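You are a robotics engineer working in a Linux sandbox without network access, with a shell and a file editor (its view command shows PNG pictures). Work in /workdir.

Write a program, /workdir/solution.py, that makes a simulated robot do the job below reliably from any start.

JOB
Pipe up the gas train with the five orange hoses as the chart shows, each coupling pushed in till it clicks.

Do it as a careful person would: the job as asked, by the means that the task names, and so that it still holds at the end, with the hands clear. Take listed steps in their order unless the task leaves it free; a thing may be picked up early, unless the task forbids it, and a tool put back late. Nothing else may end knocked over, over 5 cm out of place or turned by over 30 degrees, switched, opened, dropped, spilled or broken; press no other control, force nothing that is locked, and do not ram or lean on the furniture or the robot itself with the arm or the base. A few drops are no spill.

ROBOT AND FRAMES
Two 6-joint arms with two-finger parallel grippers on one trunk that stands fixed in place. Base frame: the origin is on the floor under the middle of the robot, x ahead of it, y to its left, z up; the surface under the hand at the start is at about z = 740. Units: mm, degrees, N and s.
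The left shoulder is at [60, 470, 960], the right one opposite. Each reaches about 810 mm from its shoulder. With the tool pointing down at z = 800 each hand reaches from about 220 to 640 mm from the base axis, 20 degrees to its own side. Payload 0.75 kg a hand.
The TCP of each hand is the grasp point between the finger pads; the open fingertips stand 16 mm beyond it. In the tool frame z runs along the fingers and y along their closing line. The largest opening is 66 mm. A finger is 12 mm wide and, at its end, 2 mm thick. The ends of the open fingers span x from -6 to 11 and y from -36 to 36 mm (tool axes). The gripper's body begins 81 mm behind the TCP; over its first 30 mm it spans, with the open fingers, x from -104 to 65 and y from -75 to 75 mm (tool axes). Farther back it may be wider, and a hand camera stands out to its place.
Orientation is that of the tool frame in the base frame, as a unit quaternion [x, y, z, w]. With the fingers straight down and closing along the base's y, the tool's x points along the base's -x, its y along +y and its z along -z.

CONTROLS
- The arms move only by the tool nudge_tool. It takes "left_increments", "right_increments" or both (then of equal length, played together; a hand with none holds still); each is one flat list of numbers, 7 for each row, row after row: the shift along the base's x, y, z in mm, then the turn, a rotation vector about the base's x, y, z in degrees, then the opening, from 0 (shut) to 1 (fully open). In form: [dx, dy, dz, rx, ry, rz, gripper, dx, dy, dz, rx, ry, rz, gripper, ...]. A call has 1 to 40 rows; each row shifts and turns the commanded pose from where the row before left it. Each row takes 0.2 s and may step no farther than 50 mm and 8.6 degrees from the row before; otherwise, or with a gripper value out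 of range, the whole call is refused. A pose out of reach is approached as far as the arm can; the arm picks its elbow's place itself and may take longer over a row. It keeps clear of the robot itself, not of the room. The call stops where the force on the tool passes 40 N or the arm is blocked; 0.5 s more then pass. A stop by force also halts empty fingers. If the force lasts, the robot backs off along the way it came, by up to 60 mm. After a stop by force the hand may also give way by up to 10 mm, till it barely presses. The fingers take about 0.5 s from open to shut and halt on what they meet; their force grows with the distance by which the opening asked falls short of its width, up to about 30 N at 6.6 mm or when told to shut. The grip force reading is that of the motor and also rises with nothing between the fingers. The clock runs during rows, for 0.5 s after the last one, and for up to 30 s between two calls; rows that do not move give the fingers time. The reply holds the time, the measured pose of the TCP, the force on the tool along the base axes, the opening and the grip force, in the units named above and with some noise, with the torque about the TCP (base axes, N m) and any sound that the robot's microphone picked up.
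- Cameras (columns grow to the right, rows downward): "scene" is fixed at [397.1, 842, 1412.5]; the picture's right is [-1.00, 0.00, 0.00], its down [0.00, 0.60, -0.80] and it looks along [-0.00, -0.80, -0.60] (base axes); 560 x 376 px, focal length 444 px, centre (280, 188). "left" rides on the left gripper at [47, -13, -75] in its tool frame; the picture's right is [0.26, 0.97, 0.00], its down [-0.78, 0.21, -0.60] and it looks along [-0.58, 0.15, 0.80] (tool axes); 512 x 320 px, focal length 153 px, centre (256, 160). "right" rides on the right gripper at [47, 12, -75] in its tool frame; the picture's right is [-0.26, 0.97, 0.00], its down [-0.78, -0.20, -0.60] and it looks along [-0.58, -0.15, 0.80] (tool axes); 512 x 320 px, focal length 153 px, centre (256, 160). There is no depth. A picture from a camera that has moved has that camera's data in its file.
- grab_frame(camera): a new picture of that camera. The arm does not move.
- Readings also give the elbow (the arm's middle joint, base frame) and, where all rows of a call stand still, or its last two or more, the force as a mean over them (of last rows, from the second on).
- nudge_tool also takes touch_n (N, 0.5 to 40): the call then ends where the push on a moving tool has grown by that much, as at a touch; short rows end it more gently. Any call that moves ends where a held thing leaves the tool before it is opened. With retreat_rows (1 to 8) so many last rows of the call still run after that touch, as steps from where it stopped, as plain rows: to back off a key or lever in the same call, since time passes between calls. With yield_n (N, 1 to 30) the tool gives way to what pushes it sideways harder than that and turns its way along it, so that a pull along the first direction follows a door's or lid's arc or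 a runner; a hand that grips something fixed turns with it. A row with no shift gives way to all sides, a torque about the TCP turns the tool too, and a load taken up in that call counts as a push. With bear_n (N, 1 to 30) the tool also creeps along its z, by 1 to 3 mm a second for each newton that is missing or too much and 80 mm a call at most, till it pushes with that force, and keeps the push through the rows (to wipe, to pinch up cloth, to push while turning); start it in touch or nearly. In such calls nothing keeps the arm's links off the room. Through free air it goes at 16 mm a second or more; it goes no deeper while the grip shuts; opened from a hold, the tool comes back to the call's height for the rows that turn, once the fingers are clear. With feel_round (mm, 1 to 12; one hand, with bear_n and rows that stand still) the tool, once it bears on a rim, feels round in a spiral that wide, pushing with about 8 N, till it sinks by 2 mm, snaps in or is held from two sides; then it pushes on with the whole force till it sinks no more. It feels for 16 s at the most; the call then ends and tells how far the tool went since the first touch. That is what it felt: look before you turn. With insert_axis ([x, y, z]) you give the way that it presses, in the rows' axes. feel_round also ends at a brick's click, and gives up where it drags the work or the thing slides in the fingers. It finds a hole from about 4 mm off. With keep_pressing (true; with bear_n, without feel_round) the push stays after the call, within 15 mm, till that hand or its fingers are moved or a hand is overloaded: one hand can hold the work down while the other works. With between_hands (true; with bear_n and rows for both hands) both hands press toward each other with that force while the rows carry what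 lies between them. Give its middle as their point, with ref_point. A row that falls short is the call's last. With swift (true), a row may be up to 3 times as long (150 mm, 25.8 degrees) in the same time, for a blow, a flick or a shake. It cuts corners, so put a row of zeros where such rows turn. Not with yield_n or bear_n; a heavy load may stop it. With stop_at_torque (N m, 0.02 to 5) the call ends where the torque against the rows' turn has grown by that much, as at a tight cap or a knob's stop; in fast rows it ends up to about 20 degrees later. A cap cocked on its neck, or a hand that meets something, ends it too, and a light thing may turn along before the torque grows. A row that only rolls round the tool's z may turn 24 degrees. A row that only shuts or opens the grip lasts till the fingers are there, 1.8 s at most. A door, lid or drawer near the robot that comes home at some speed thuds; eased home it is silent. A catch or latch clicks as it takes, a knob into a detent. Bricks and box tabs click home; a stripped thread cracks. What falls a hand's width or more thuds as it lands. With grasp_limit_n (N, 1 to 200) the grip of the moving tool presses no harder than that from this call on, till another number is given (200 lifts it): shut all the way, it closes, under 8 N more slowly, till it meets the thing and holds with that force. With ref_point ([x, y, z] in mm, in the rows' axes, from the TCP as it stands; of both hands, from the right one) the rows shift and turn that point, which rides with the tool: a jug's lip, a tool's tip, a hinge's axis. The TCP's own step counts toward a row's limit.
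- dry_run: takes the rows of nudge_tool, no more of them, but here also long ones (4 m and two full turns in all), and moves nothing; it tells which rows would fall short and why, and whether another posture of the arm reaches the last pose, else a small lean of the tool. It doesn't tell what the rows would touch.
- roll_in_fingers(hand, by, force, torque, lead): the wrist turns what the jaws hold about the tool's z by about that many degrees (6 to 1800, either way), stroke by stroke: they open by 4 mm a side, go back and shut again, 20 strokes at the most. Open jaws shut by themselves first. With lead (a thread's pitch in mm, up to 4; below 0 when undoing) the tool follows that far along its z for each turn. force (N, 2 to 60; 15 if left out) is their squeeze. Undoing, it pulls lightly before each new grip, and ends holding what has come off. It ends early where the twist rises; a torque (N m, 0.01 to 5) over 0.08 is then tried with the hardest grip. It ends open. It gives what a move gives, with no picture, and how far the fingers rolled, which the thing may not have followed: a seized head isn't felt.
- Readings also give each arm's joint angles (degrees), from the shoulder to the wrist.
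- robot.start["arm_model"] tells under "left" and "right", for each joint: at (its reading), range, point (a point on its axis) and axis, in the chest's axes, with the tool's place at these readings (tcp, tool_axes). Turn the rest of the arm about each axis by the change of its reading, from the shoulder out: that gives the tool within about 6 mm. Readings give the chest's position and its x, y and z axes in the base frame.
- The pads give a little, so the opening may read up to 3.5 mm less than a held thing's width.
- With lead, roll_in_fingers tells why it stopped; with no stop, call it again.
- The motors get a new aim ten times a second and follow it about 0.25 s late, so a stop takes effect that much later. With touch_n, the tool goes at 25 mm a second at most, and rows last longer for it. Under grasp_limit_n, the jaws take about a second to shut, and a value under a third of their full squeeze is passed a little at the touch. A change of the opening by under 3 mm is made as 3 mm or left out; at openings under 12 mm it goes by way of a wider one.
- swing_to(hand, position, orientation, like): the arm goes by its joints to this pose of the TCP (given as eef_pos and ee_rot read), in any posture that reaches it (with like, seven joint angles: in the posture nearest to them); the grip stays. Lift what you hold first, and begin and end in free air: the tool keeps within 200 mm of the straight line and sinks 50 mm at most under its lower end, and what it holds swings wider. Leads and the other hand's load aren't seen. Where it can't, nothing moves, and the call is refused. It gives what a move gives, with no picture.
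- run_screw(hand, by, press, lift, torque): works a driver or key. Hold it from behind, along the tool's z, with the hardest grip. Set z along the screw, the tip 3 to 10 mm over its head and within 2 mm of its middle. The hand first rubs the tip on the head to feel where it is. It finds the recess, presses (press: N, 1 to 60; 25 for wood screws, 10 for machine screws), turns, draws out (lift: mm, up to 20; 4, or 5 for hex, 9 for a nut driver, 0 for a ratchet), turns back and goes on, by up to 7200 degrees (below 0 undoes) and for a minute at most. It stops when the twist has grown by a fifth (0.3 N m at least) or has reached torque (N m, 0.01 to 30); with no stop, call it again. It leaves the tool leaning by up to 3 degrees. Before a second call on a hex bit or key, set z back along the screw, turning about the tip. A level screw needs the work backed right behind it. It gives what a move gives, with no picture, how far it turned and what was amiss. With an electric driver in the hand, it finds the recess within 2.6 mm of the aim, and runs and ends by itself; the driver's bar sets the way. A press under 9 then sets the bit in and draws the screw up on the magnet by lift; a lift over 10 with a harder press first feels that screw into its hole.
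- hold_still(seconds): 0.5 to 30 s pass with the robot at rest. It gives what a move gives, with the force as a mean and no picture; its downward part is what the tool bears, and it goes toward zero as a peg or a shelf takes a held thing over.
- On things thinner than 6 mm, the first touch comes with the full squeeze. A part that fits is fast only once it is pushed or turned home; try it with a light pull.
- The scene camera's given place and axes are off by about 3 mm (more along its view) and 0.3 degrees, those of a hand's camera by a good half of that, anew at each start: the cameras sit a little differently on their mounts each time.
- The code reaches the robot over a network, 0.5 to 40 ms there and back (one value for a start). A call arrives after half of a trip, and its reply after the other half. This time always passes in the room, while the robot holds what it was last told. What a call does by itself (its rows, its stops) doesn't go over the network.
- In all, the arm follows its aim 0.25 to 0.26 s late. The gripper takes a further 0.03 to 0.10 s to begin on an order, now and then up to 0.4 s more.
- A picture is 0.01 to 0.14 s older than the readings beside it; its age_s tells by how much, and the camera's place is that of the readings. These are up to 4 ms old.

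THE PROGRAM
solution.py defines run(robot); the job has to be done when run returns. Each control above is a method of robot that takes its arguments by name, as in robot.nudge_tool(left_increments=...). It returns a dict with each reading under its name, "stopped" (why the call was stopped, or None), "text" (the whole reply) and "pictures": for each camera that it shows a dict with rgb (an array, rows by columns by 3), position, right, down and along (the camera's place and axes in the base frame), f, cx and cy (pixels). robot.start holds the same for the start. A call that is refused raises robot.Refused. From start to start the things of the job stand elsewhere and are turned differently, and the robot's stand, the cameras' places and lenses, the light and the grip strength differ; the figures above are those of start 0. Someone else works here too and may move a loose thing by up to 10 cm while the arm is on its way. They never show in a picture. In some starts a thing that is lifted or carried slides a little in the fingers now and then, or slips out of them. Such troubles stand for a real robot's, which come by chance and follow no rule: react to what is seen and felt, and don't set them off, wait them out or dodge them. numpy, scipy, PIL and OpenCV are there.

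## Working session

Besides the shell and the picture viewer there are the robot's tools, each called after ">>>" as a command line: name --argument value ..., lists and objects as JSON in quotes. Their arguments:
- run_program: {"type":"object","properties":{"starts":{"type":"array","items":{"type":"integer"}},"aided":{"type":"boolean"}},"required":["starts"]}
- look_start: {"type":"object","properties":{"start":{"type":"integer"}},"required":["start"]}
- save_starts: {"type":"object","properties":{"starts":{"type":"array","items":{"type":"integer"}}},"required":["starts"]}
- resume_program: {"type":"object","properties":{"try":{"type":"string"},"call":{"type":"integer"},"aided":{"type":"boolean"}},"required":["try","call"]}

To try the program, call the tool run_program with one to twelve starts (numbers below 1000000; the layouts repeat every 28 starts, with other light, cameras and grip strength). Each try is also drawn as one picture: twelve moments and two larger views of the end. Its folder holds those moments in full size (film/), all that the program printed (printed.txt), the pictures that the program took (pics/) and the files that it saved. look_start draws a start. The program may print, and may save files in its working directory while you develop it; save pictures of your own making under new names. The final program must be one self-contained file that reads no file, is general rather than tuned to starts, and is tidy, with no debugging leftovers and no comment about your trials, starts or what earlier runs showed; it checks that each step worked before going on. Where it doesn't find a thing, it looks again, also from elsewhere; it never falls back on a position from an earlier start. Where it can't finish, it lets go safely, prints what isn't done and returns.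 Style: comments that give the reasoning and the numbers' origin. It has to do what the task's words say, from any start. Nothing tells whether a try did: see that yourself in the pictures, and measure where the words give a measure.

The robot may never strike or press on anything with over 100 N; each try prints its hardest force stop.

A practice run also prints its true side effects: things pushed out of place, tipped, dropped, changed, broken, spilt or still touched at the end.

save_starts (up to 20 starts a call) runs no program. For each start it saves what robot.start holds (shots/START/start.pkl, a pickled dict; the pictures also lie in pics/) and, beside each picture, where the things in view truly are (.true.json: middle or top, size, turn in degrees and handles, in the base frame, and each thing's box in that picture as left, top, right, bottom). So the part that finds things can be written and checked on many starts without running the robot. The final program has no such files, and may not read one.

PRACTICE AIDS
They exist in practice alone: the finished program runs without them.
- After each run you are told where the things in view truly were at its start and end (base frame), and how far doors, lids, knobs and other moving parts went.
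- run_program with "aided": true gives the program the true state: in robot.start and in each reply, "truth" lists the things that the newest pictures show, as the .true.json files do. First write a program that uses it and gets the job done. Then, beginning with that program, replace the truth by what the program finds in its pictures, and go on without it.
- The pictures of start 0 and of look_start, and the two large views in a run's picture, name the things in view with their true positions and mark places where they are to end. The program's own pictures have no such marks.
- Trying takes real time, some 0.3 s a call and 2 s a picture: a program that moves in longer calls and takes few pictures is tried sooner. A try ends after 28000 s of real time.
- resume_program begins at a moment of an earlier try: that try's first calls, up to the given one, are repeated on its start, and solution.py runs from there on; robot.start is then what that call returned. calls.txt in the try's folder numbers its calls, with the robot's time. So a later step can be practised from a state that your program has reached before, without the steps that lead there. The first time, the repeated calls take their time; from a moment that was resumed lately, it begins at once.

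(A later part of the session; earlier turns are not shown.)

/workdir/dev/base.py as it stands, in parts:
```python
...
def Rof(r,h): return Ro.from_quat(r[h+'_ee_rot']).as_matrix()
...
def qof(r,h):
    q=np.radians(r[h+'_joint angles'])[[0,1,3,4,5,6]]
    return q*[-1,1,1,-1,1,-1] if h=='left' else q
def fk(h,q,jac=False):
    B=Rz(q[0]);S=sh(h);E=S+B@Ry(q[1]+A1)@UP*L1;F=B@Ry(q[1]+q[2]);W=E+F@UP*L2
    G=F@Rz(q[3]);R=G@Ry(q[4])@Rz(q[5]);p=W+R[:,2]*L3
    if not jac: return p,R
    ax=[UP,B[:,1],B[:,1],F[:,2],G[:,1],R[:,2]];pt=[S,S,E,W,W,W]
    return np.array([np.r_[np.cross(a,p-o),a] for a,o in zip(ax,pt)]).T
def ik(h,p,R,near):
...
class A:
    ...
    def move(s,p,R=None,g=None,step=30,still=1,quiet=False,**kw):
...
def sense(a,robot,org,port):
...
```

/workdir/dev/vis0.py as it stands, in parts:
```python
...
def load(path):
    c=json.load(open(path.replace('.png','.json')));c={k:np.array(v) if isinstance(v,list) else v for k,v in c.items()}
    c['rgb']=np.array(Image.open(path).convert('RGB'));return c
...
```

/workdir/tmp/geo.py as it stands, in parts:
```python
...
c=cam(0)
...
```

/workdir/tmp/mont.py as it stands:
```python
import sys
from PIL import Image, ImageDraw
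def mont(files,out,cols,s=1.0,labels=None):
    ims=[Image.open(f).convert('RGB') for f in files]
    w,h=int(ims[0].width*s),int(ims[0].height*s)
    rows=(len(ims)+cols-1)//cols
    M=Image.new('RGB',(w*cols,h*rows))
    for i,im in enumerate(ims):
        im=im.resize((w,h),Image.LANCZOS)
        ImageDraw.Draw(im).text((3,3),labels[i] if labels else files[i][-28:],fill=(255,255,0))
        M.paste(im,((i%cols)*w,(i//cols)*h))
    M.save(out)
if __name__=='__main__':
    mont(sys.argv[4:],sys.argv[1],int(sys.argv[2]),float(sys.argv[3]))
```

```bash
cd /workdir; R=$(ls -d runs/* | tail -1); grep -v "^{'name" $R/printed.txt | cut -c1-250; P=$R/pics; python3 tmp/mont.py tmp/a.png 2 1.6 $(ls $P/*left.png | tail -5) $(ls $P/*scene.png | tail -1)
```

```text
   SEEN tip-socket [-5.5 -0.5 18.7] axis [-1.  -0.3] held [-5.8 -1.9 12.3] 0.83 TRUE [548.0, 253.0, 909.0] 3
   SEEN tip-socket [-0.2  1.   7.6] axis [0.  0.2] held [-5.8 -1.7 12.4] 0.81 TRUE [553.0, 255.0, 898.0] 2
   SEEN tip-socket [-4.6  3.1 -0.7] axis [-1.4  0.4] held [-5.9 -1.8 12. ] 0.76 TRUE [549.0, 257.0, 890.0] 2
   SEEN tip-socket [-0.2 -0.3  0.8] axis [-0.1  0.4] held [-5.7 -1.9 12.1] 0.77 TRUE [553.0, 253.0, 891.0] 1
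   SEEN tip-socket [-2.   1.4  0.3] axis [-1.3 -0.3] held [-5.2 -1.8 12. ] 0.78 TRUE [552.0, 255.0, 891.0] 1
l cmd [549.9 248.5 892. ] err [-2.6  3.8  0.5] dq [-0.19  0.62 -1.1  -0.85  0.22 -0.14] F [-5.0, 2.7, 4.6] w 14.5  45.8
   SEEN tip-socket [-1.6  0.9 -0.9] axis [-1.5 -0.2] held [-5.1 -2.2 11.7] 0.78 TRUE [553.0, 255.0, 889.0] 1
l cmd [549.9 248.5 888. ] err [-2.   3.4  4.2] dq [-0.19  0.95 -1.04 -0.88 -0.   -0.03] F [-5.1, 3.0, 7.3] w 14.5  46.9
   SEEN tip-socket [-1.1  0.5 -0.9] axis [-1.2 -0.4] held [-5.2 -1.8 11.6] 0.76 TRUE [553.0, 255.0, 889.0] 1
l cmd [549.9 248.5 884. ] err [-0.4  3.   5.4] dq [-0.29  0.79 -0.79 -1.31 -0.12  0.08] F [-0.7, 2.4, 5.5] w 14.5  47.9
   SEEN tip-socket [ 2.3  0.7 -3.5] axis [0.9 0.2] held [-5.8 -2.  12.3] 0.73 TRUE [555.0, 254.0, 887.0] 1
l cmd [549.9 248.5 880. ] err [-0.   3.3  7.4] dq [-0.29  0.94 -0.75 -1.15 -0.23  0.2 ] F [-3.6, 3.2, 6.8] w 14.5  48.9
   SEEN tip-socket [ 2.6  0.7 -5.5] axis [ 0.6 -0.2] held [-5.6 -2.  12.5] 0.68 TRUE [555.0, 255.0, 884.0] 0
l cmd [549.9 248.5 876. ] err [0.2 3.2 9.3] dq [-0.29  1.19 -0.71 -1.   -0.34  0.13] F [-5.8, 3.4, 9.2] w 14.5  49.9
   SEEN tip-socket [ 2.   0.5 -7.6] axis [ 0.1 -0.4] held [-5.3 -1.9 12. ] 0.66 TRUE [555.0, 255.0, 883.0] 0
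l cmd [549.9 248.5 872. ] err [ 0.7  3.1 12.5] dq [-0.19  1.45 -0.69 -1.06 -0.64  0.17] F [-10.3, 4.8, 13.7] w 14.5  51.0
   SEEN tip-socket [ 2.2  0.6 -8. ] axis [-0.7 -0.5] held [-5.8 -1.8 12.1] 0.68 TRUE [556.0, 255.0, 882.0] 2
l cmd [549.9 248.5 868. ] err [ 1.1  3.  16.2] dq [-0.19  1.71 -0.68 -1.13 -0.84 -0.08] F [-13.7, 6.6, 16.8] w 14.5  52.0
   SEEN tip-socket [ 3.6  0.9 -8.2] axis [-0.8 -0.3] held [-6.3 -1.6 12.9] 0.67 TRUE [556.0, 255.0, 882.0] 4
l cmd [549.9 248.5 864. ] err [ 1.2  3.  20. ] dq [-0.09  2.17 -0.68 -0.9  -1.12 -0.21] F [-16.6, 6.7, 19.6] w 14.5  53.0
   SEEN tip-socket [ 1.2  0.2 -8.7] axis [-2.8 -0.9] held [-5.5 -1.9 11.7] 0.67 TRUE [556.0, 255.0, 882.0] 4
l cmd [549.9 248.5 860. ] err [ 1.4  2.9 23.9] dq [ 0.01  2.54 -0.69 -0.69 -1.41 -0.34] F [-21.0, 8.2, 22.7] w 14.5  54.0
   SEEN tip-socket [ 0.6 -0.  -8.6] axis [-3.7 -1.3] held [-5.  -1.9 11.5] 0.67 TRUE [556.0, 255.0, 882.0] 4
l cmd [549.9 248.5 856. ] err [ 1.5  2.9 27.8] dq [ 0.01  2.92 -0.7  -0.58 -1.69 -0.45] F [-26.0, 11.0, 26.8] w 14.7  55.0
   SEEN tip-socket [ 2.1  0.3 -8.4] axis [-2.4 -1.3] held [-5.9 -1.9 12.2] 0.65 TRUE [556.0, 255.0, 882.0] 4
l cmd [550.7 251.2 884.1] err [0. 0. 0.] dq [-0.12 -0.04 -0.   -0.15  0.14  0.06] F [-4.6, 1.0, 3.6] w 14.7 stopped in row 2 (left hand): the force on the tool passed its limit at 44 N (the readings are from after the stop); the commanded pose is now
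   SEEN tip-socket [ 2.3  0.5 -8.4] axis [-2.  -0.9] held [-5.8 -1.8 12.5] 0.65 TRUE [556.0, 255.0, 882.0] 4
l cmd [550.7 251.2 880.1] err [ 0.  -0.1  4.1] dq [-0.12  0.53  0.11  0.43  0.27 -0.95] F [-6.8, 2.1, 4.7] w 14.7  57.0
   SEEN tip-socket [ 1.7  0.2 -8.6] axis [-3.  -1.1] held [-5.5 -1.7 12.2] 0.64 TRUE [556.0, 255.0, 882.0] 4
l cmd [550.7 251.2 876.1] err [ 0.1 -0.1  8. ] dq [-0.02  0.9   0.02  0.6   0.11 -1.04] F [-11.7, 3.4, 9.4] w 14.7  58.0
   SEEN tip-socket [ 1.8  0.4 -8.4] axis [-2.7 -0.9] held [-5.5 -1.6 12.5] 0.66 TRUE [556.0, 255.0, 882.0] 4
l cmd [550.7 251.2 872.1] err [ 0.2 -0.1 11.8] dq [ 0.08  1.27  0.02  0.75 -0.25 -1.13] F [-16.6, 5.1, 13.2] w 14.7  59.0
   SEEN tip-socket [ 2.9  0.9 -8.2] axis [-1.3 -0.4] held [-6.2 -1.5 12.8] 0.66 TRUE [556.0, 255.0, 882.0] 4
l cmd [550.7 251.2 868.1] err [ 0.4 -0.1 15.7] dq [ 0.18  1.65  0.    0.8  -0.6  -1.2 ] F [-21.1, 6.2, 17.1] w 14.7  60.0
   SEEN tip-socket [ 2.8  0.9 -8.3] axis [-0.7 -0.3] held [-6.  -1.6 12.4] 0.66 TRUE [556.0, 255.0, 882.0] 4
l cmd [550.7 251.2 864.1] err [ 0.5 -0.1 19.6] dq [ 0.28  2.03 -0.02  0.84 -0.85 -1.06] F [-23.3, 7.5, 21.2] w 14.7  61.0
   SEEN tip-socket [ 3.1  0.9 -8.2] axis [-0.5 -0.1] held [-6.1 -1.9 12.5] 0.67 TRUE [556.0, 255.0, 882.0] 4
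l cmd [551.2 251.1 883.7] err [-0.5 -0.1  0.2] dq [-0.03 -0.   -0.1  -0.3  -0.04  0.19] F [-7.4, 1.1, 4.8] w 14.7  62.0
l cmd [551.2 251.1 883.7] err [-0.9  0.5 -0.1] dq [ 0.07 -0.   -0.1   0.   -0.14 -0.31] F [-1.2, 0.9, -0.8] w 29.7  64.8
   TRUE [556.0, 255.0, 882.0] 4 98.0 rel [ 5.7  3.4 -1.6]
l cmd [481.6 240.1 921.6] err [ 3.6  0.4 -4. ] dq [-0.66 -0.76  0.34 -0.79  0.78  0.31] F [3.6, -3.7, -3.8] w 29.7  66.2
   TRUE [556.0, 255.0, 882.0] 4 98.0 rel [ 70.8  14.5 -35.6]
l cmd [ 330.  300. 1000.] err [-1.4 -1.4 -1.7] dq [ 0.3  -0.6   0.32  0.1  -0.52  0.9 ] F [-0.8, 1.3, -2.5] w 29.7  68.9
```

View /workdir/tmp/a.png

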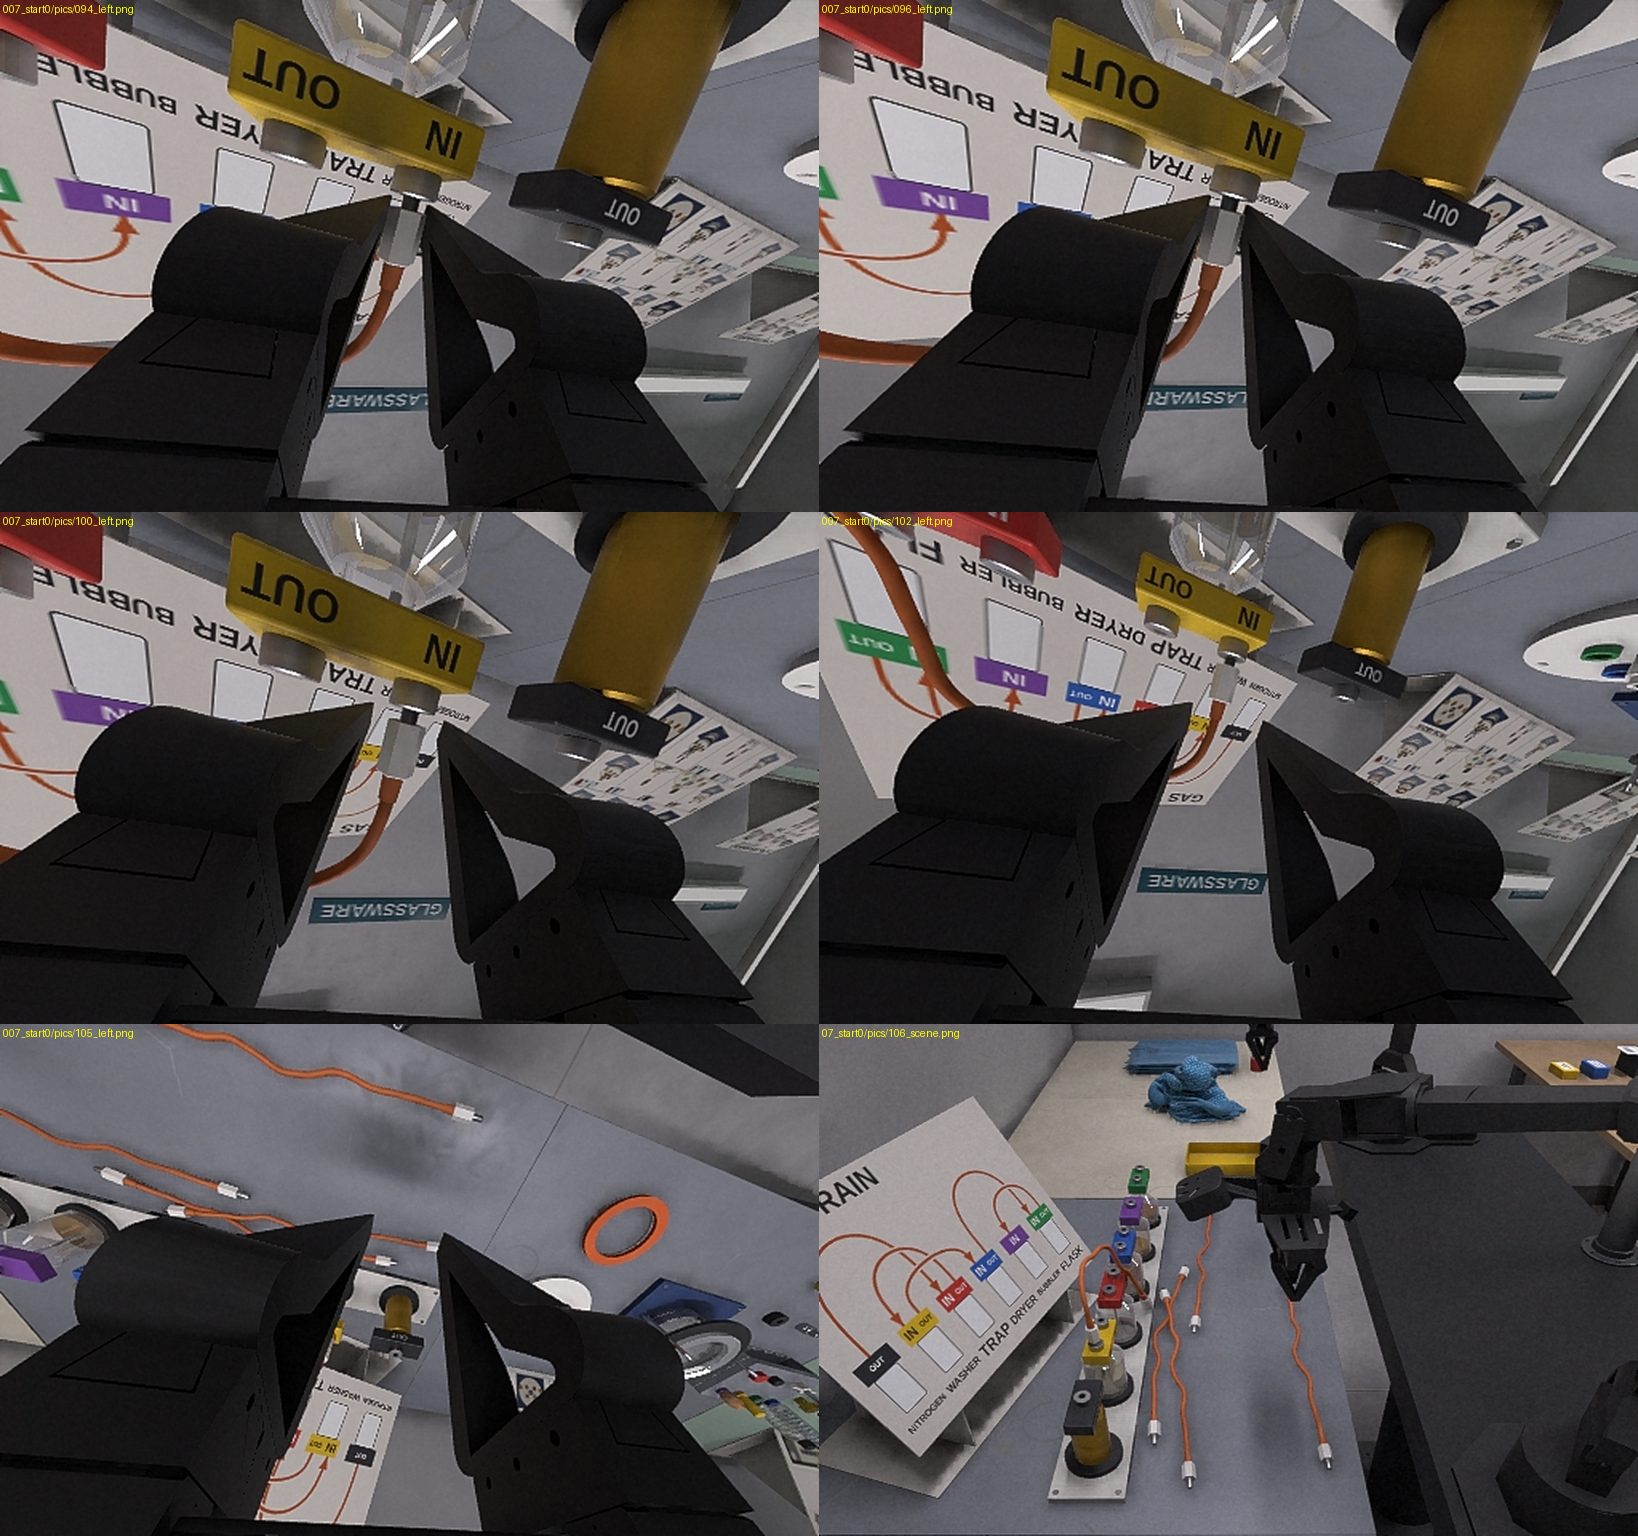

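```bash
cd /workdir; cat > tmp/stiff.py <<'E'
import sys,pickle;sys.path.insert(0,'dev')
from base import *
np.set_printoptions(precision=2)
import glob
for files in (['runs/005_start0/log.pkl','runs/006_start0/log.pkl'],['runs/007_start0/log.pkl']):
  X=[];Y=[];stopped=[]
  for f in files:
    st=0
    for e in pickle.load(open(f,'rb')):
        if e.get('h')!='left': continue
        r=e['r'];q=qof(r,'left');q=ik('left',np.array(r['left_eef_pos']),Rof(r,'left'),q)
        if r['stopped']: st=1
        if st and '006' in f: break
        qc=ik('left',e['p'],e['R'],q);J=fk('left',q,True);J[:3]/=1000
        X.append(np.degrees(qc-q));Y.append(-J.T@np.r_[r['left_ft_force'],r['left_torque']]);stopped.append(st)
  X,Y,stopped=map(np.array,(X,Y,stopped))
  for j in range(6):
    A_=np.c_[X[:,j],1-stopped,stopped];c=np.linalg.lstsq(A_,Y[:,j],rcond=None)[0]
    print(j,'Nm/rad %.0f'%np.degrees(c[0]),'zero at dq',-c[1:]/c[0],'res',np.std(A_@c-Y[:,j]).round(2),'range',Y[:,j].min().round(2),Y[:,j].max().round(2))
import matplotlib
E
python3 tmp/stiff.py 2>&1 | head -20
```

```text
0 Nm/rad 37 zero at dq [ 0.09 -0.  ] res 0.54 range -1.48 1.45
1 Nm/rad 134 zero at dq [-0.18 -0.  ] res 1.2 range -1.81 9.38
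2 Nm/rad 98 zero at dq [-0.67 -0.  ] res 1.03 range -2.38 2.53
3 Nm/rad 1 zero at dq [10.01 -0.  ] res 0.33 range -1.08 0.45
4 Nm/rad 81 zero at dq [ 0.27 -0.  ] res 0.75 range -5.23 1.48
5 Nm/rad -1 zero at dq [0.07 0.  ] res 0.06 range -0.11 0.2
0 Nm/rad 83 zero at dq [-0.05 -0.44] res 0.52 range -1.03 1.46
1 Nm/rad 184 zero at dq [-0.1  -0.24] res 1.04 range -1.87 11.36
2 Nm/rad 103 zero at dq [-0.97  0.3 ] res 0.47 range -1.26 1.2
3 Nm/rad 13 zero at dq [-1.05 -0.4 ] res 0.19 range -0.39 0.38
4 Nm/rad 107 zero at dq [0.37 0.39] res 0.53 range -4.12 1.02
5 Nm/rad 9 zero at dq [1.03 0.36] res 0.06 range -0.35 0.08
Traceback (most recent call last):
  File "/workdir/tmp/stiff.py", line 20, in <module>
    import matplotlib
ModuleNotFoundError: No module named 'matplotlib'
```

```bash
cd /workdir; sed -n '56,92p' runs/007_start0/calls.txt | tr '\n' ';'; python3 - <<'E'
import sys,pickle;sys.path.insert(0,'dev')
from base import *
np.set_printoptions(precision=2)
for f in ['runs/007_start0/log.pkl']:
    for e in pickle.load(open(f,'rb')):
        if e.get('h')!='left': continue
        r=e['r'];q=qof(r,'left');q=ik('left',np.array(r['left_eef_pos']),Rof(r,'left'),q)
        qc=ik('left',e['p'],e['R'],q);J=fk('left',q,True);J[:3]/=1000
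        print(r['time'],np.degrees(qc-q),-J.T@np.r_[r['left_ft_force'],r['left_torque']],r['left_torque'])
E
```

```text
56 46.9 s grab_frame;57 47.9 s nudge_tool;58 47.9 s grab_frame;59 48.9 s nudge_tool;60 48.9 s grab_frame;61 49.9 s nudge_tool;62 49.9 s grab_frame;63 51.0 s nudge_tool;64 51.0 s grab_frame;65 52.0 s nudge_tool;66 52.0 s grab_frame;67 53.0 s nudge_tool;68 53.0 s grab_frame;69 54.0 s nudge_tool;70 54.0 s grab_frame;71 55.0 s nudge_tool;72 55.0 s grab_frame;73 55.9 s nudge_tool;74 56.0 s grab_frame;75 57.0 s nudge_tool;76 57.0 s grab_frame;77 58.0 s nudge_tool;78 58.0 s grab_frame;79 59.0 s nudge_tool;80 59.0 s grab_frame;81 60.0 s nudge_tool;82 60.0 s grab_frame;83 61.0 s nudge_tool;84 61.0 s grab_frame;85 62.0 s nudge_tool;86 64.8 s nudge_tool;87 64.8 s grab_frame;88 66.2 s nudge_tool;89 66.2 s grab_frame;90 68.9 s nudge_tool;91 68.9 s grab_frame;92 68.9 s grab_frame;30.5 [ 0.36  0.38 -0.72 -1.08  0.24  0.58] [ 0.74  0.64  0.02 -0.06 -0.   -0.05] [0.05, 0.04, -0.01]
31.4 [-0.24  0.32 -0.85 -1.43 -0.08  1.49] [-0.76  0.19 -0.54  0.18 -0.42  0.02] [-0.01, -0.03, 0.02]
32.4 [ 0.21 -0.89 -0.94 -1.08  0.64  0.71] [ 0.9  -1.62 -0.18  0.01  0.83 -0.01] [-0.04, 0.03, -0.09]
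33.3 [-0.24 -0.84 -1.07 -1.    0.44  0.17] [-0.36 -1.87 -1.22  0.26  0.29 -0.09] [0.03, 0.05, -0.11]
34.5 [-0.24  0.45 -1.18 -1.29  0.47  1.14] [-0.82  0.31 -0.95  0.28 -0.47 -0.  ] [-0.05, 0.03, -0.08]
35.4 [-0.24  0.56 -1.16 -1.09  0.47  0.85] [-0.92  0.71 -0.41  0.17 -0.6   0.02] [0.0, 0.02, 0.04]
36.3 [-0.23  0.47 -1.05 -0.96  0.47  0.6 ] [-0.18  0.31 -0.62  0.2  -0.31  0.01] [0.01, 0.01, 0.04]
37.2 [-0.2  -0.76 -0.53 -1.89  0.32  1.24] [ 0.54 -0.81  1.2  -0.39  0.7  -0.05] [0.03, 0.06, -0.03]
38.3 [-0.3   0.53 -1.66 -1.63  0.39  0.84] [-0.91  0.41 -1.26  0.38 -0.59 -0.05] [0.01, 0.11, -0.05]
39.2 [-0.27  0.37 -1.41 -1.27  0.43  0.64] [-0.56  0.65 -0.42  0.13 -0.52 -0.03] [0.06, 0.0, 0.04]
40.1 [-0.31 -0.9  -0.49 -1.5   0.52  0.47] [ 0.59 -1.44  0.39 -0.25  0.76 -0.08] [0.03, -0.02, -0.12]
41.0 [-0.3  -1.   -0.47 -1.48  0.51  0.37] [ 0.31 -1.35  0.53 -0.27  0.56 -0.11] [0.13, -0.05, 0.0]
42.0 [ 0.27 -0.99 -0.62 -1.65  0.25  0.8 ] [ 1.1  -1.42  0.49 -0.3   0.82 -0.12] [0.13, -0.02, -0.02]
43.0 [ 0.3  -0.91 -1.24 -1.37  0.51  0.68] [ 0.3  -1.45 -0.3   0.05  0.57 -0.03] [-0.01, 0.07, -0.06]
43.9 [ 0.22  0.46 -0.75 -1.76  0.48  1.1 ] [ 0.8   0.54  1.06 -0.35  0.27 -0.01] [0.0, -0.01, -0.03]
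44.8 [-0.28  0.45 -1.35 -1.15  0.33  0.73] [-0.82  0.39 -1.04  0.28 -0.55 -0.03] [0.0, 0.01, -0.07]
45.8 [-0.22  0.68 -1.15 -0.77  0.16 -0.1 ] [-0.21  1.92 -0.29  0.08 -0.75 -0.05] [0.04, 0.07, -0.02]
46.9 [-0.16  0.97 -1.12 -1.02 -0.09  0.09] [-0.33  3.25  0.46 -0.13 -1.08 -0.08] [0.06, 0.12, -0.02]
47.9 [-0.2   0.82 -0.87 -1.43 -0.31  0.35] [-1.03  2.72  1.18 -0.32 -1.05 -0.04] [0.06, -0.05, 0.01]
48.9 [-0.3   1.11 -0.92 -1.42 -0.13  0.35] [-0.74  3.09  0.63 -0.2  -1.15 -0.11] [0.09, 0.06, -0.04]
49.9 [-0.24  1.27 -0.77 -0.95 -0.31  0.13] [-0.35  4.1   0.74 -0.25 -1.35 -0.15] [0.12, 0.14, -0.05]
51.0 [-0.13  1.44 -0.73 -1.11 -0.83  0.24] [-0.12  6.06  0.77 -0.21 -1.97 -0.14] [0.13, 0.2, 0.01]
52.0 [-0.15  1.85 -0.86 -1.43 -0.92  0.27] [-0.25  7.4   0.62 -0.15 -2.52 -0.14] [0.13, 0.18, 0.0]
53.0 [-0.04  2.24 -0.78 -0.89 -1.22 -0.24] [ 0.33  8.56  0.67 -0.23 -2.81 -0.24] [0.23, 0.25, 0.01]
54.0 [ 0.01  2.64 -0.84 -0.86 -1.46 -0.18] [ 0.48  9.73  0.2  -0.06 -3.3  -0.28] [0.29, 0.35, 0.08]
55.0 [ 0.09  3.06 -0.84 -0.54 -1.72 -0.44] [ 0.19 11.36 -0.29  0.08 -4.12 -0.35] [0.37, 0.37, 0.09]
55.9 [0. 0. 0. 0. 0. 0.] [ 0.44  1.52 -0.17  0.08 -0.51  0.01] [0.03, 0.01, 0.08]
57.0 [-0.06  0.64 -0.11  0.25  0.32 -0.7 ] [ 0.42  1.77 -0.7   0.17 -0.68 -0.11] [0.12, 0.12, 0.04]
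58.0 [ 0.02  1.04 -0.11  0.47  0.06 -0.88] [ 0.89  3.71 -0.78  0.13 -1.25 -0.23] [0.21, 0.25, 0.0]
59.0 [ 0.09  1.44 -0.09  0.75 -0.18 -1.11] [ 1.05  5.28 -1.09  0.27 -1.9  -0.22] [0.24, 0.26, 0.08]
60.0 [ 0.2   1.77 -0.13  0.67 -0.64 -0.96] [ 1.46  6.91 -1.21  0.3  -2.46 -0.27] [0.29, 0.31, 0.11]
61.0 [ 0.3   2.13 -0.12  0.93 -1.01 -1.05] [ 1.29  8.79 -0.74  0.23 -3.11 -0.27] [0.28, 0.39, 0.13]
62.0 [ 0.04  0.05 -0.21 -0.4  -0.1   0.22] [ 0.88  1.78 -0.67  0.16 -0.73 -0.15] [0.24, 0.09, 0.2]
64.8 [ 0.02  0.11 -0.28 -0.18 -0.05 -0.  ] [-0.2  -0.47 -0.65  0.24 -0.02  0.04] [-0.03, -0.05, 0.02]
66.2 [-0.6  -0.65  0.26 -0.83  0.75  0.5 ] [ 0.8  -1.46  0.5  -0.19  1.02  0.07] [-0.1, 0.01, -0.05]
68.9 [ 0.29 -0.48  0.19  0.09 -0.47  0.96] [-0.29 -0.66 -1.   -0.14 -0.18  0.08] [-0.02, -0.09, 0.08]
```

```bash
cd /workdir; cat > dev/e5.py <<'E'
def brief(r): print('  >',' | '.join(l for l in r['text'].split('\n') if not l.startswith(('right','chest','left_elbow','left_joint','left joints','left_ee_rot'))))
def main(robot):
    org=np.array([559,56,0.])
    L=A(robot,'left');L.g=0
    sense(L,robot,org,194.5)
    for n in (8,15,22,30):
        r=L.move(L.p,still=9,bear_n=n,insert_axis=[0,0,-1]);brief(r);sense(L,robot,org,194.5)
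        if 'click' in r['text']: break
    print(list(r))
    r=L.move(L.p,still=3);brief(r);sense(L,robot,org,194.5)
    for j in range(6):
        q=ik('left',L.p,L.R,L.q)
        for s in (1,2,-1,-2,0):
            d=np.zeros(6);d[j]=np.radians(s*[.6,.6,.7,1.5,1,2][j]);r=L.move(*fk('left',q+d),quiet=True,still=2)
            qq=ik('left',L.pos,L.rot,L.q);J=fk('left',qq,True);J[:3]/=1000
            with np.printoptions(precision=2): print(j,s,np.degrees(q+d-qq),'tau',-J.T@np.r_[r['left_mean force'],r['left_torque']],r['left_mean force'],r['left_torque'],L.pos,r['stopped'] or '')
    sense(L,robot,org,194.5)
E
cat dev/vis0.py dev/base.py dev/e5.py > solution.py
```

```text
(no output)
```

>>> resume_program --try "runs/007_start0" --call 51 --aided true

```text
start 0: the program ran to its end; ended at 89 s after 42 calls; force stops 1, the hardest at 42 N; side effects: gas hose1 a is still touched; picture: runs/008_start0/film.png
truly, at the start (base frame, mm): gas hose middle [286.0, 160.0, 744.0]; hose coupling middle [273.0, 341.0, 747.0], turned 3.0 degrees; hose coupling middle [295.0, -21.0, 747.0], turned -177.0 degrees; gas hose middle [381.0, 18.0, 744.0]; hose coupling middle [412.0, 197.0, 747.0], turned -10.0 degrees; hose coupling middle [343.0, -160.0, 747.0], turned 168.0 degrees; gas hose middle [490.0, 121.0, 744.0]; hose coupling middle [487.0, 301.0, 747.0], turned 5.0 degrees; hose coupling middle [464.0, -58.0, 747.0], turned 169.0 degrees; gas hose middle [433.0, -101.0, 744.0]; hose coupling middle [444.0, 81.0, 747.0], turned -5.0 degrees; hose coupling middle [427.0, -282.0, 747.0], turned 180.0 degrees; gas hose middle [465.0, 189.0, 745.0]; hose coupling middle [440.0, 369.0, 747.0], turned 6.0 degrees; hose coupling middle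 [493.0, 10.0, 748.0], turned -169.0 degrees; hose chart middle [755.0, 175.0, 913.0], turned -107.0 degrees
truly, at the end (base frame, mm): gas hose middle [286.0, 160.0, 744.0]; hose coupling middle [273.0, 341.0, 747.0], turned 3.0 degrees; hose coupling middle [295.0, -21.0, 747.0], turned -177.0 degrees; gas hose middle [550.0, 153.0, 903.0]; hose coupling middle [557.0, 255.0, 882.0], turned 97.0 degrees; hose coupling middle [519.0, 57.0, 775.0], turned 83.0 degrees; gas hose middle [490.0, 121.0, 744.0]; hose coupling middle [487.0, 302.0, 747.0], turned 5.0 degrees; hose coupling middle [469.0, -59.0, 747.0], turned 170.0 degrees; gas hose middle [436.0, -100.0, 744.0]; hose coupling middle [444.0, 81.0, 747.0], turned -3.0 degrees; hose coupling middle [426.0, -282.0, 747.0], turned 178.0 degrees; gas hose middle [464.0, 189.0, 745.0]; hose coupling middle [440.0, 369.0, 747.0], turned 6.0 degrees; hose coupling middle [495.0, 10.0, 748.0], turned -167.0 degrees; hose chart middle [755.0, 175.0, 913.0], turned -107.0 degrees
0.18] [-14.83, 6.92, 1.68] [0.19, 0.08, 0.0] [551.3 251.6 884. ] 
2 0 [-0.09  0.11 -0.03  0.06  0.29  0.07] tau [ 0.62  1.11 -0.78  0.22 -0.37 -0.08] [-5.84, 1.22, 3.27] [0.09, 0.17, 0.06] [551.3 251.6 884. ] 
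3 1 [-0.09  0.12 -0.16  1.15  0.29  0.  ] tau [ 0.36  0.3  -1.81  0.56 -0.26 -0.07] [-7.34, 2.48, 2.1] [0.05, 0.27, 0.03] [551.2 251.4 884. ] 
3 2 [-0.2   0.14 -0.65  1.01  0.39  0.1 ] tau [ 0.14  0.02 -3.06  0.98 -0.43 -0.08] [-10.95, 4.36, 2.29] [0.09, 0.33, 0.12] [551.1 251.1 883.8] 
3 -1 [-0.04  0.13  0.03 -1.08  0.15  0.32] tau [-0.03  1.3   0.68 -0.36 -0.45 -0.13] [-0.36, 0.38, 2.52] [0.13, -0.14, -0.08] [551.1 251.9 884.2] 
3 -2 [ 0.02  0.13  0.4  -1.31  0.14 -0.17] tau [ 0.19  1.32  2.33 -0.91 -0.11 -0.1 ] [5.16, -2.5, 1.45] [0.12, -0.28, -0.09] [551.1 252.1 884.3] 
3 0 [-0.09  0.13 -0.03  0.07  0.3   0.05] tau [ 0.39  0.9  -0.32  0.11 -0.28 -0.04] [-3.54, 0.63, 2.44] [0.06, 0.12, 0.07] [551.3 251.6 884.1] 
4 1 [ 0.07  0.02 -0.03  0.04  0.82 -0.05] tau [ 0.74 -0.83 -0.13  0.02  0.61  0.01] [0.65, -1.68, -1.68] [-0.07, 0.15, -0.06] [550.9 251.5 884.3] 
4 2 [ 0.09  0.01 -0.11 -0.2   1.67  0.21] tau [ 0.81 -1.48  0.08 -0.11  0.92 -0.  ] [2.82, -2.61, -3.33] [-0.08, 0.11, -0.14] [550.8 251.6 884.4] 
4 -1 [-0.1   0.1  -0.08 -0.17 -0.77  0.02] tau [ 0.38  1.94 -0.95  0.15 -0.93 -0.22] [-8.03, 2.65, 5.27] [0.27, 0.04, 0.07] [551.4 251.7 884.1] 
4 -2 [-0.34  0.33 -0.07  0.11 -0.92  0.02] tau [ 0.1   3.23 -1.54  0.41 -1.69 -0.17] [-12.97, 5.11, 8.43] [0.31, -0.06, 0.22] [551.8 251.7 884. ] 
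4 0 [-0.25  0.35 -0.14  0.11  0.87  0.03] tau [-0.09  0.82 -0.86  0.3  -0.4   0.  ] [-4.7, 2.31, 2.43] [-0.03, 0.1, -0.02] [551.3 251.7 884.2] 
5 1 [-0.19  0.29 -0.13 -0.08  0.75  0.24] tau [-0.14  0.51 -0.55  0.22 -0.35  0.05] [-3.09, 1.58, 1.36] [-0.03, -0.05, 0.04] [551.3 251.2 884.3] 
5 2 [-0.11  0.31 -0.11  0.18  0.62  0.34] tau [-0.06  0.1  -0.27  0.25 -0.12  0.17] [-1.46, 0.5, 0.16] [-0.12, -0.06, 0.13] [550.9 251.2 884.4] 
5 -1 [-0.19  0.3  -0.14  0.22  0.53 -0.91] tau [-0.04  0.51 -0.85  0.13 -0.31 -0.18] [-3.76, 1.97, 1.94] [0.12, 0.14, -0.11] [551.1 252.3 884.3] 
5 -2 [-0.14  0.24 -0.24 -0.12  0.2  -0.25] tau [ 0.34  0.4  -1.08  0.03 -0.39 -0.34] [-4.8, 1.57, 1.93] [0.34, 0.04, -0.07] [551.  252.6 884.5] 
5 0 [-0.06  0.17 -0.09  0.04  0.18  0.2 ] tau [-0.17  0.49 -0.31  0.15 -0.36  0.02] [-2.12, 1.09, 1.25] [0.03, -0.04, 0.1] [551.1 251.8 884.5] 
   SEEN tip-socket [ 0.8  0.2 -8.1] axis [-3.5 -1.2] held [-5.2 -2.3 10.9] 0.64 TRUE [557.0, 255.0, 882.0] 5
```

```bash
cd /workdir; R=$(ls -d runs/* | tail -1); grep -v "^{'name" $R/printed.txt | cut -c1-550
```

```text
   SEEN tip-socket [-1.9  1.4  0.3] axis [-0.5 -0.1] held [-5.3 -2.  11.7] 0.79 TRUE [552.0, 255.0, 891.0] 1
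l cmd [546.8 252.8 893.5] err [ 3.1 -1.1 -7.3] dq [-0.01 -1.76  0.49 -2.66 -0.78  3.01] F [-4.7, 1.8, 6.7] w 14.5  47.5
  > time: 47.5 | left_eef_pos: [549.9, 251.7, 886.2] | left_ft_force: [-4.7, 1.8, 6.7] | left_mean force: [-3.84, 3.0, 5.98] | left_torque: [0.1, 0.06, -0.03] | left_grip_width: 14.5 | left_finger_force: 30.7
   SEEN tip-socket [ 4.3  1.3 -6.5] axis [3.  0.8] held [-6.2 -1.6 13. ] 0.71 TRUE [555.0, 255.0, 883.0] 1
l cmd [546.8 252.8 893.5] err [ 4.6 -1.1 -9.4] dq [ 0.09 -2.56  0.49 -4.56 -1.78  5.41] F [-11.3, 4.4, 16.1] w 14.5  50.1
  > time: 50.1 | left_eef_pos: [551.4, 251.7, 884.1] | left_ft_force: [-11.3, 4.4, 16.1] | left_mean force: [-10.69, 4.91, 14.51] | left_torque: [0.15, 0.15, -0.04] | left_grip_width: 14.5 | left_finger_force: 30.2
   SEEN tip-socket [ 4.4  1.3 -7.9] axis [1.4 0.5] held [-6.5 -1.7 12.4] 0.68 TRUE [557.0, 255.0, 882.0] 5
l cmd [546.8 252.8 893.5] err [ 5.  -1.1 -9.8] dq [ 0.29 -2.96  0.39 -5.56 -2.68  6.91] F [-20.2, 7.7, 23.7] w 14.5  52.7
  > time: 52.7 | left_eef_pos: [551.8, 251.7, 883.7] | left_ft_force: [-20.2, 7.7, 23.7] | left_mean force: [-19.07, 7.85, 21.9] | left_torque: [0.3, 0.28, 0.05] | left_grip_width: 14.5 | left_finger_force: 30.2
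   SEEN tip-socket [ 4.3  1.1 -7.8] axis [1.9 0.4] held [-6.6 -1.8 11.9] 0.66 TRUE [557.0, 255.0, 882.0] 5
l cmd [551.2 251.5 883.9] err [0. 0. 0.] dq [-0.04 -0.07  0.15  0.21  0.14 -0.19] F [-5.4, 1.8, 4.4] w 14.7 stopped in row 4 (left hand): the force on the tool passed its limit at 42 N (the readings are from after the stop); the commanded pose is now the measured one 54.0
  > time: 54.0 | left_eef_pos: [551.2, 251.5, 883.9] | left_ft_force: [-5.4, 1.8, 4.4] | left_mean force: [-22.89, 9.0, 25.74] | left_torque: [0.0, 0.0, 0.09] | left_grip_width: 14.7 | left_finger_force: 29.8 | stops so far: 1, the hardest at 42 N | stopped in row 4 (left hand): the force on the tool passed its limit at 42 N (the readings are from after the stop); the commanded pose is now the measured one
   SEEN tip-socket [ 2.3  0.6 -8.2] axis [-0.9 -0.1] held [-5.6 -1.9 11.6] 0.67 TRUE [557.0, 255.0, 882.0] 5
['stopped', 'text', 'time', 'left_eef_pos', 'left_ee_rot', 'left_ft_force', 'left_mean force', 'left_torque', 'left_grip_width', 'left_finger_force', 'left_joint angles', 'left_elbow', 'right_eef_pos', 'right_ee_rot', 'right_ft_force', 'right_mean force', 'right_torque', 'right_grip_width', 'right_finger_force', 'right_joint angles', 'right_elbow', "left joints allow a turn about the tool's z of", 'chest position', 'chest axes', 'stops so far', 'stopped in row 4 (left hand)', 'truth', 'pictures']
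l cmd [551.2 251.5 883.9] err [ 0.  -0.1  0.1] dq [-0.04  0.03  0.15  0.21  0.14 -0.39] F [-4.9, 2.3, 1.9] w 14.7  55.4
  > time: 55.4 | left_eef_pos: [551.2, 251.4, 884.0] | left_ft_force: [-4.9, 2.3, 1.9] | left_mean force: [-4.54, 1.83, 2.7] | left_torque: [0.06, -0.08, 0.07] | left_grip_width: 14.7 | left_finger_force: 30.2 | stops so far: 1, the hardest at 42 N
   SEEN tip-socket [ 1.2  0.4 -8.3] axis [-2.9 -0.5] held [-5.3 -1.7 11.4] 0.65 TRUE [557.0, 255.0, 882.0] 5
0 1 [ 0.57  0.07  0.02  0.16  0.19 -0.3 ] tau [ 1.13  1.14 -0.64  0.06 -0.32 -0.09] [-6.19, 0.41, 3.04] [0.12, -0.03, 0.02] [551.2 251.4 884. ] 
0 2 [ 1.12  0.1  -0.11 -0.19  0.25  0.22] tau [ 2.24  1.35 -0.44 -0.02  0.03 -0.12] [-7.03, -1.53, 3.67] [0.13, 0.17, 0.05] [551.2 251.5 884. ] 
0 -1 [-0.65  0.12 -0.13 -0.14  0.19  0.04] tau [-0.68  0.75  0.08  0.02 -0.47  0.04] [-0.69, 1.72, 1.49] [-0.03, -0.1, -0.01] [551.  251.5 884.1] 
0 -2 [-1.21  0.09 -0.07  0.    0.1  -0.12] tau [-1.43  0.13 -0.12 -0.01 -0.46 -0.1 ] [1.15, 2.64, 0.35] [0.06, -0.05, -0.12] [551.  251.5 884.1] 
0 0 [-0.04  0.09 -0.07 -0.03  0.15  0.04] tau [ 0.05  0.37 -0.12 -0.08 -0.23 -0.12] [-1.21, 0.45, 0.99] [0.14, -0.04, -0.01] [551.1 251.5 884.1] 
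1 1 [-0.02  0.62 -0.09 -0.28  0.01  0.31] tau [ 0.36  2.25  0.08 -0.1  -0.74 -0.09] [-5.04, 1.6, 5.12] [0.08, -0.01, -0.04] [551.2 251.5 884. ] 
1 2 [ 0.    1.19 -0.05 -0.16 -0.07  0.15] tau [ 0.13  3.58  0.52 -0.11 -1.14 -0.01] [-6.21, 2.49, 7.88] [0.0, 0.04, 0.0] [551.2 251.6 884. ] 
1 -1 [ 0.01 -0.58 -0.11 -0.25 -0.05  0.15] tau [ 0.33 -0.33 -0.22  0.02  0.08 -0.  ] [-0.6, -0.49, -0.71] [0.04, -0.1, 0.04] [551.  251.5 884. ] 
1 -2 [-0.04 -1.07 -0.06  0.12  0.23 -0.11] tau [ 0.44 -2.42 -1.05  0.14  0.67 -0.12] [1.1, -1.39, -4.85] [0.15, -0.08, 0.0] [551.  251.5 884.1] 
1 0 [-0.09  0.15 -0.16 -0.23  0.29  0.41] tau [ 0.04  0.06 -0.48  0.07 -0.11 -0.12] [-1.72, 0.72, 0.65] [0.11, 0.09, -0.02] [551.1 251.6 884.1] 
2 1 [-0.06  0.13  0.65  0.1   0.24 -0.1 ] tau [ 0.17  1.25  1.17 -0.3  -0.14  0.08] [1.14, -0.82, 2.04] [-0.09, -0.03, -0.02] [551.1 251.6 884.1] 
2 2 [-0.08  0.16  1.07 -0.71  0.19  0.27] tau [ 0.39  1.84  3.49 -1.02 -0.02  0.09] [7.72, -4.39, 1.92] [-0.03, -0.2, 0.08] [550.9 251.6 884.2] 
2 -1 [-0.13  0.18 -0.95 -0.46  0.38  0.4 ] tau [-0.25  0.41 -1.65  0.41 -0.63 -0.13] [-6.49, 3.36, 1.98] [0.16, -0.03, 0.02] [551.1 251.6 884. ] 
2 -2 [-0.11  0.17 -1.31  0.56  0.47 -0.34] tau [-0.16 -0.52 -4.54  1.26 -0.81 -0.18] [-14.83, 6.92, 1.68] [0.19, 0.08, 0.0] [551.3 251.6 884. ] 
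2 0 [-0.09  0.11 -0.03  0.06  0.29  0.07] tau [ 0.62  1.11 -0.78  0.22 -0.37 -0.08] [-5.84, 1.22, 3.27] [0.09, 0.17, 0.06] [551.3 251.6 884. ] 
3 1 [-0.09  0.12 -0.16  1.15  0.29  0.  ] tau [ 0.36  0.3  -1.81  0.56 -0.26 -0.07] [-7.34, 2.48, 2.1] [0.05, 0.27, 0.03] [551.2 251.4 884. ] 
3 2 [-0.2   0.14 -0.65  1.01  0.39  0.1 ] tau [ 0.14  0.02 -3.06  0.98 -0.43 -0.08] [-10.95, 4.36, 2.29] [0.09, 0.33, 0.12] [551.1 251.1 883.8] 
3 -1 [-0.04  0.13  0.03 -1.08  0.15  0.32] tau [-0.03  1.3   0.68 -0.36 -0.45 -0.13] [-0.36, 0.38, 2.52] [0.13, -0.14, -0.08] [551.1 251.9 884.2] 
3 -2 [ 0.02  0.13  0.4  -1.31  0.14 -0.17] tau [ 0.19  1.32  2.33 -0.91 -0.11 -0.1 ] [5.16, -2.5, 1.45] [0.12, -0.28, -0.09] [551.1 252.1 884.3] 
3 0 [-0.09  0.13 -0.03  0.07  0.3   0.05] tau [ 0.39  0.9  -0.32  0.11 -0.28 -0.04] [-3.54, 0.63, 2.44] [0.06, 0.12, 0.07] [551.3 251.6 884.1] 
4 1 [ 0.07  0.02 -0.03  0.04  0.82 -0.05] tau [ 0.74 -0.83 -0.13  0.02  0.61  0.01] [0.65, -1.68, -1.68] [-0.07, 0.15, -0.06] [550.9 251.5 884.3] 
4 2 [ 0.09  0.01 -0.11 -0.2   1.67  0.21] tau [ 0.81 -1.48  0.08 -0.11  0.92 -0.  ] [2.82, -2.61, -3.33] [-0.08, 0.11, -0.14] [550.8 251.6 884.4] 
4 -1 [-0.1   0.1  -0.08 -0.17 -0.77  0.02] tau [ 0.38  1.94 -0.95  0.15 -0.93 -0.22] [-8.03, 2.65, 5.27] [0.27, 0.04, 0.07] [551.4 251.7 884.1] 
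4 -2 [-0.34  0.33 -0.07  0.11 -0.92  0.02] tau [ 0.1   3.23 -1.54  0.41 -1.69 -0.17] [-12.97, 5.11, 8.43] [0.31, -0.06, 0.22] [551.8 251.7 884. ] 
4 0 [-0.25  0.35 -0.14  0.11  0.87  0.03] tau [-0.09  0.82 -0.86  0.3  -0.4   0.  ] [-4.7, 2.31, 2.43] [-0.03, 0.1, -0.02] [551.3 251.7 884.2] 
5 1 [-0.19  0.29 -0.13 -0.08  0.75  0.24] tau [-0.14  0.51 -0.55  0.22 -0.35  0.05] [-3.09, 1.58, 1.36] [-0.03, -0.05, 0.04] [551.3 251.2 884.3] 
5 2 [-0.11  0.31 -0.11  0.18  0.62  0.34] tau [-0.06  0.1  -0.27  0.25 -0.12  0.17] [-1.46, 0.5, 0.16] [-0.12, -0.06, 0.13] [550.9 251.2 884.4] 
5 -1 [-0.19  0.3  -0.14  0.22  0.53 -0.91] tau [-0.04  0.51 -0.85  0.13 -0.31 -0.18] [-3.76, 1.97, 1.94] [0.12, 0.14, -0.11] [551.1 252.3 884.3] 
5 -2 [-0.14  0.24 -0.24 -0.12  0.2  -0.25] tau [ 0.34  0.4  -1.08  0.03 -0.39 -0.34] [-4.8, 1.57, 1.93] [0.34, 0.04, -0.07] [551.  252.6 884.5] 
5 0 [-0.06  0.17 -0.09  0.04  0.18  0.2 ] tau [-0.17  0.49 -0.31  0.15 -0.36  0.02] [-2.12, 1.09, 1.25] [0.03, -0.04, 0.1] [551.1 251.8 884.5] 
   SEEN tip-socket [ 0.8  0.2 -8.1] axis [-3.5 -1.2] held [-5.2 -2.3 10.9] 0.64 TRUE [557.0, 255.0, 882.0] 5
```

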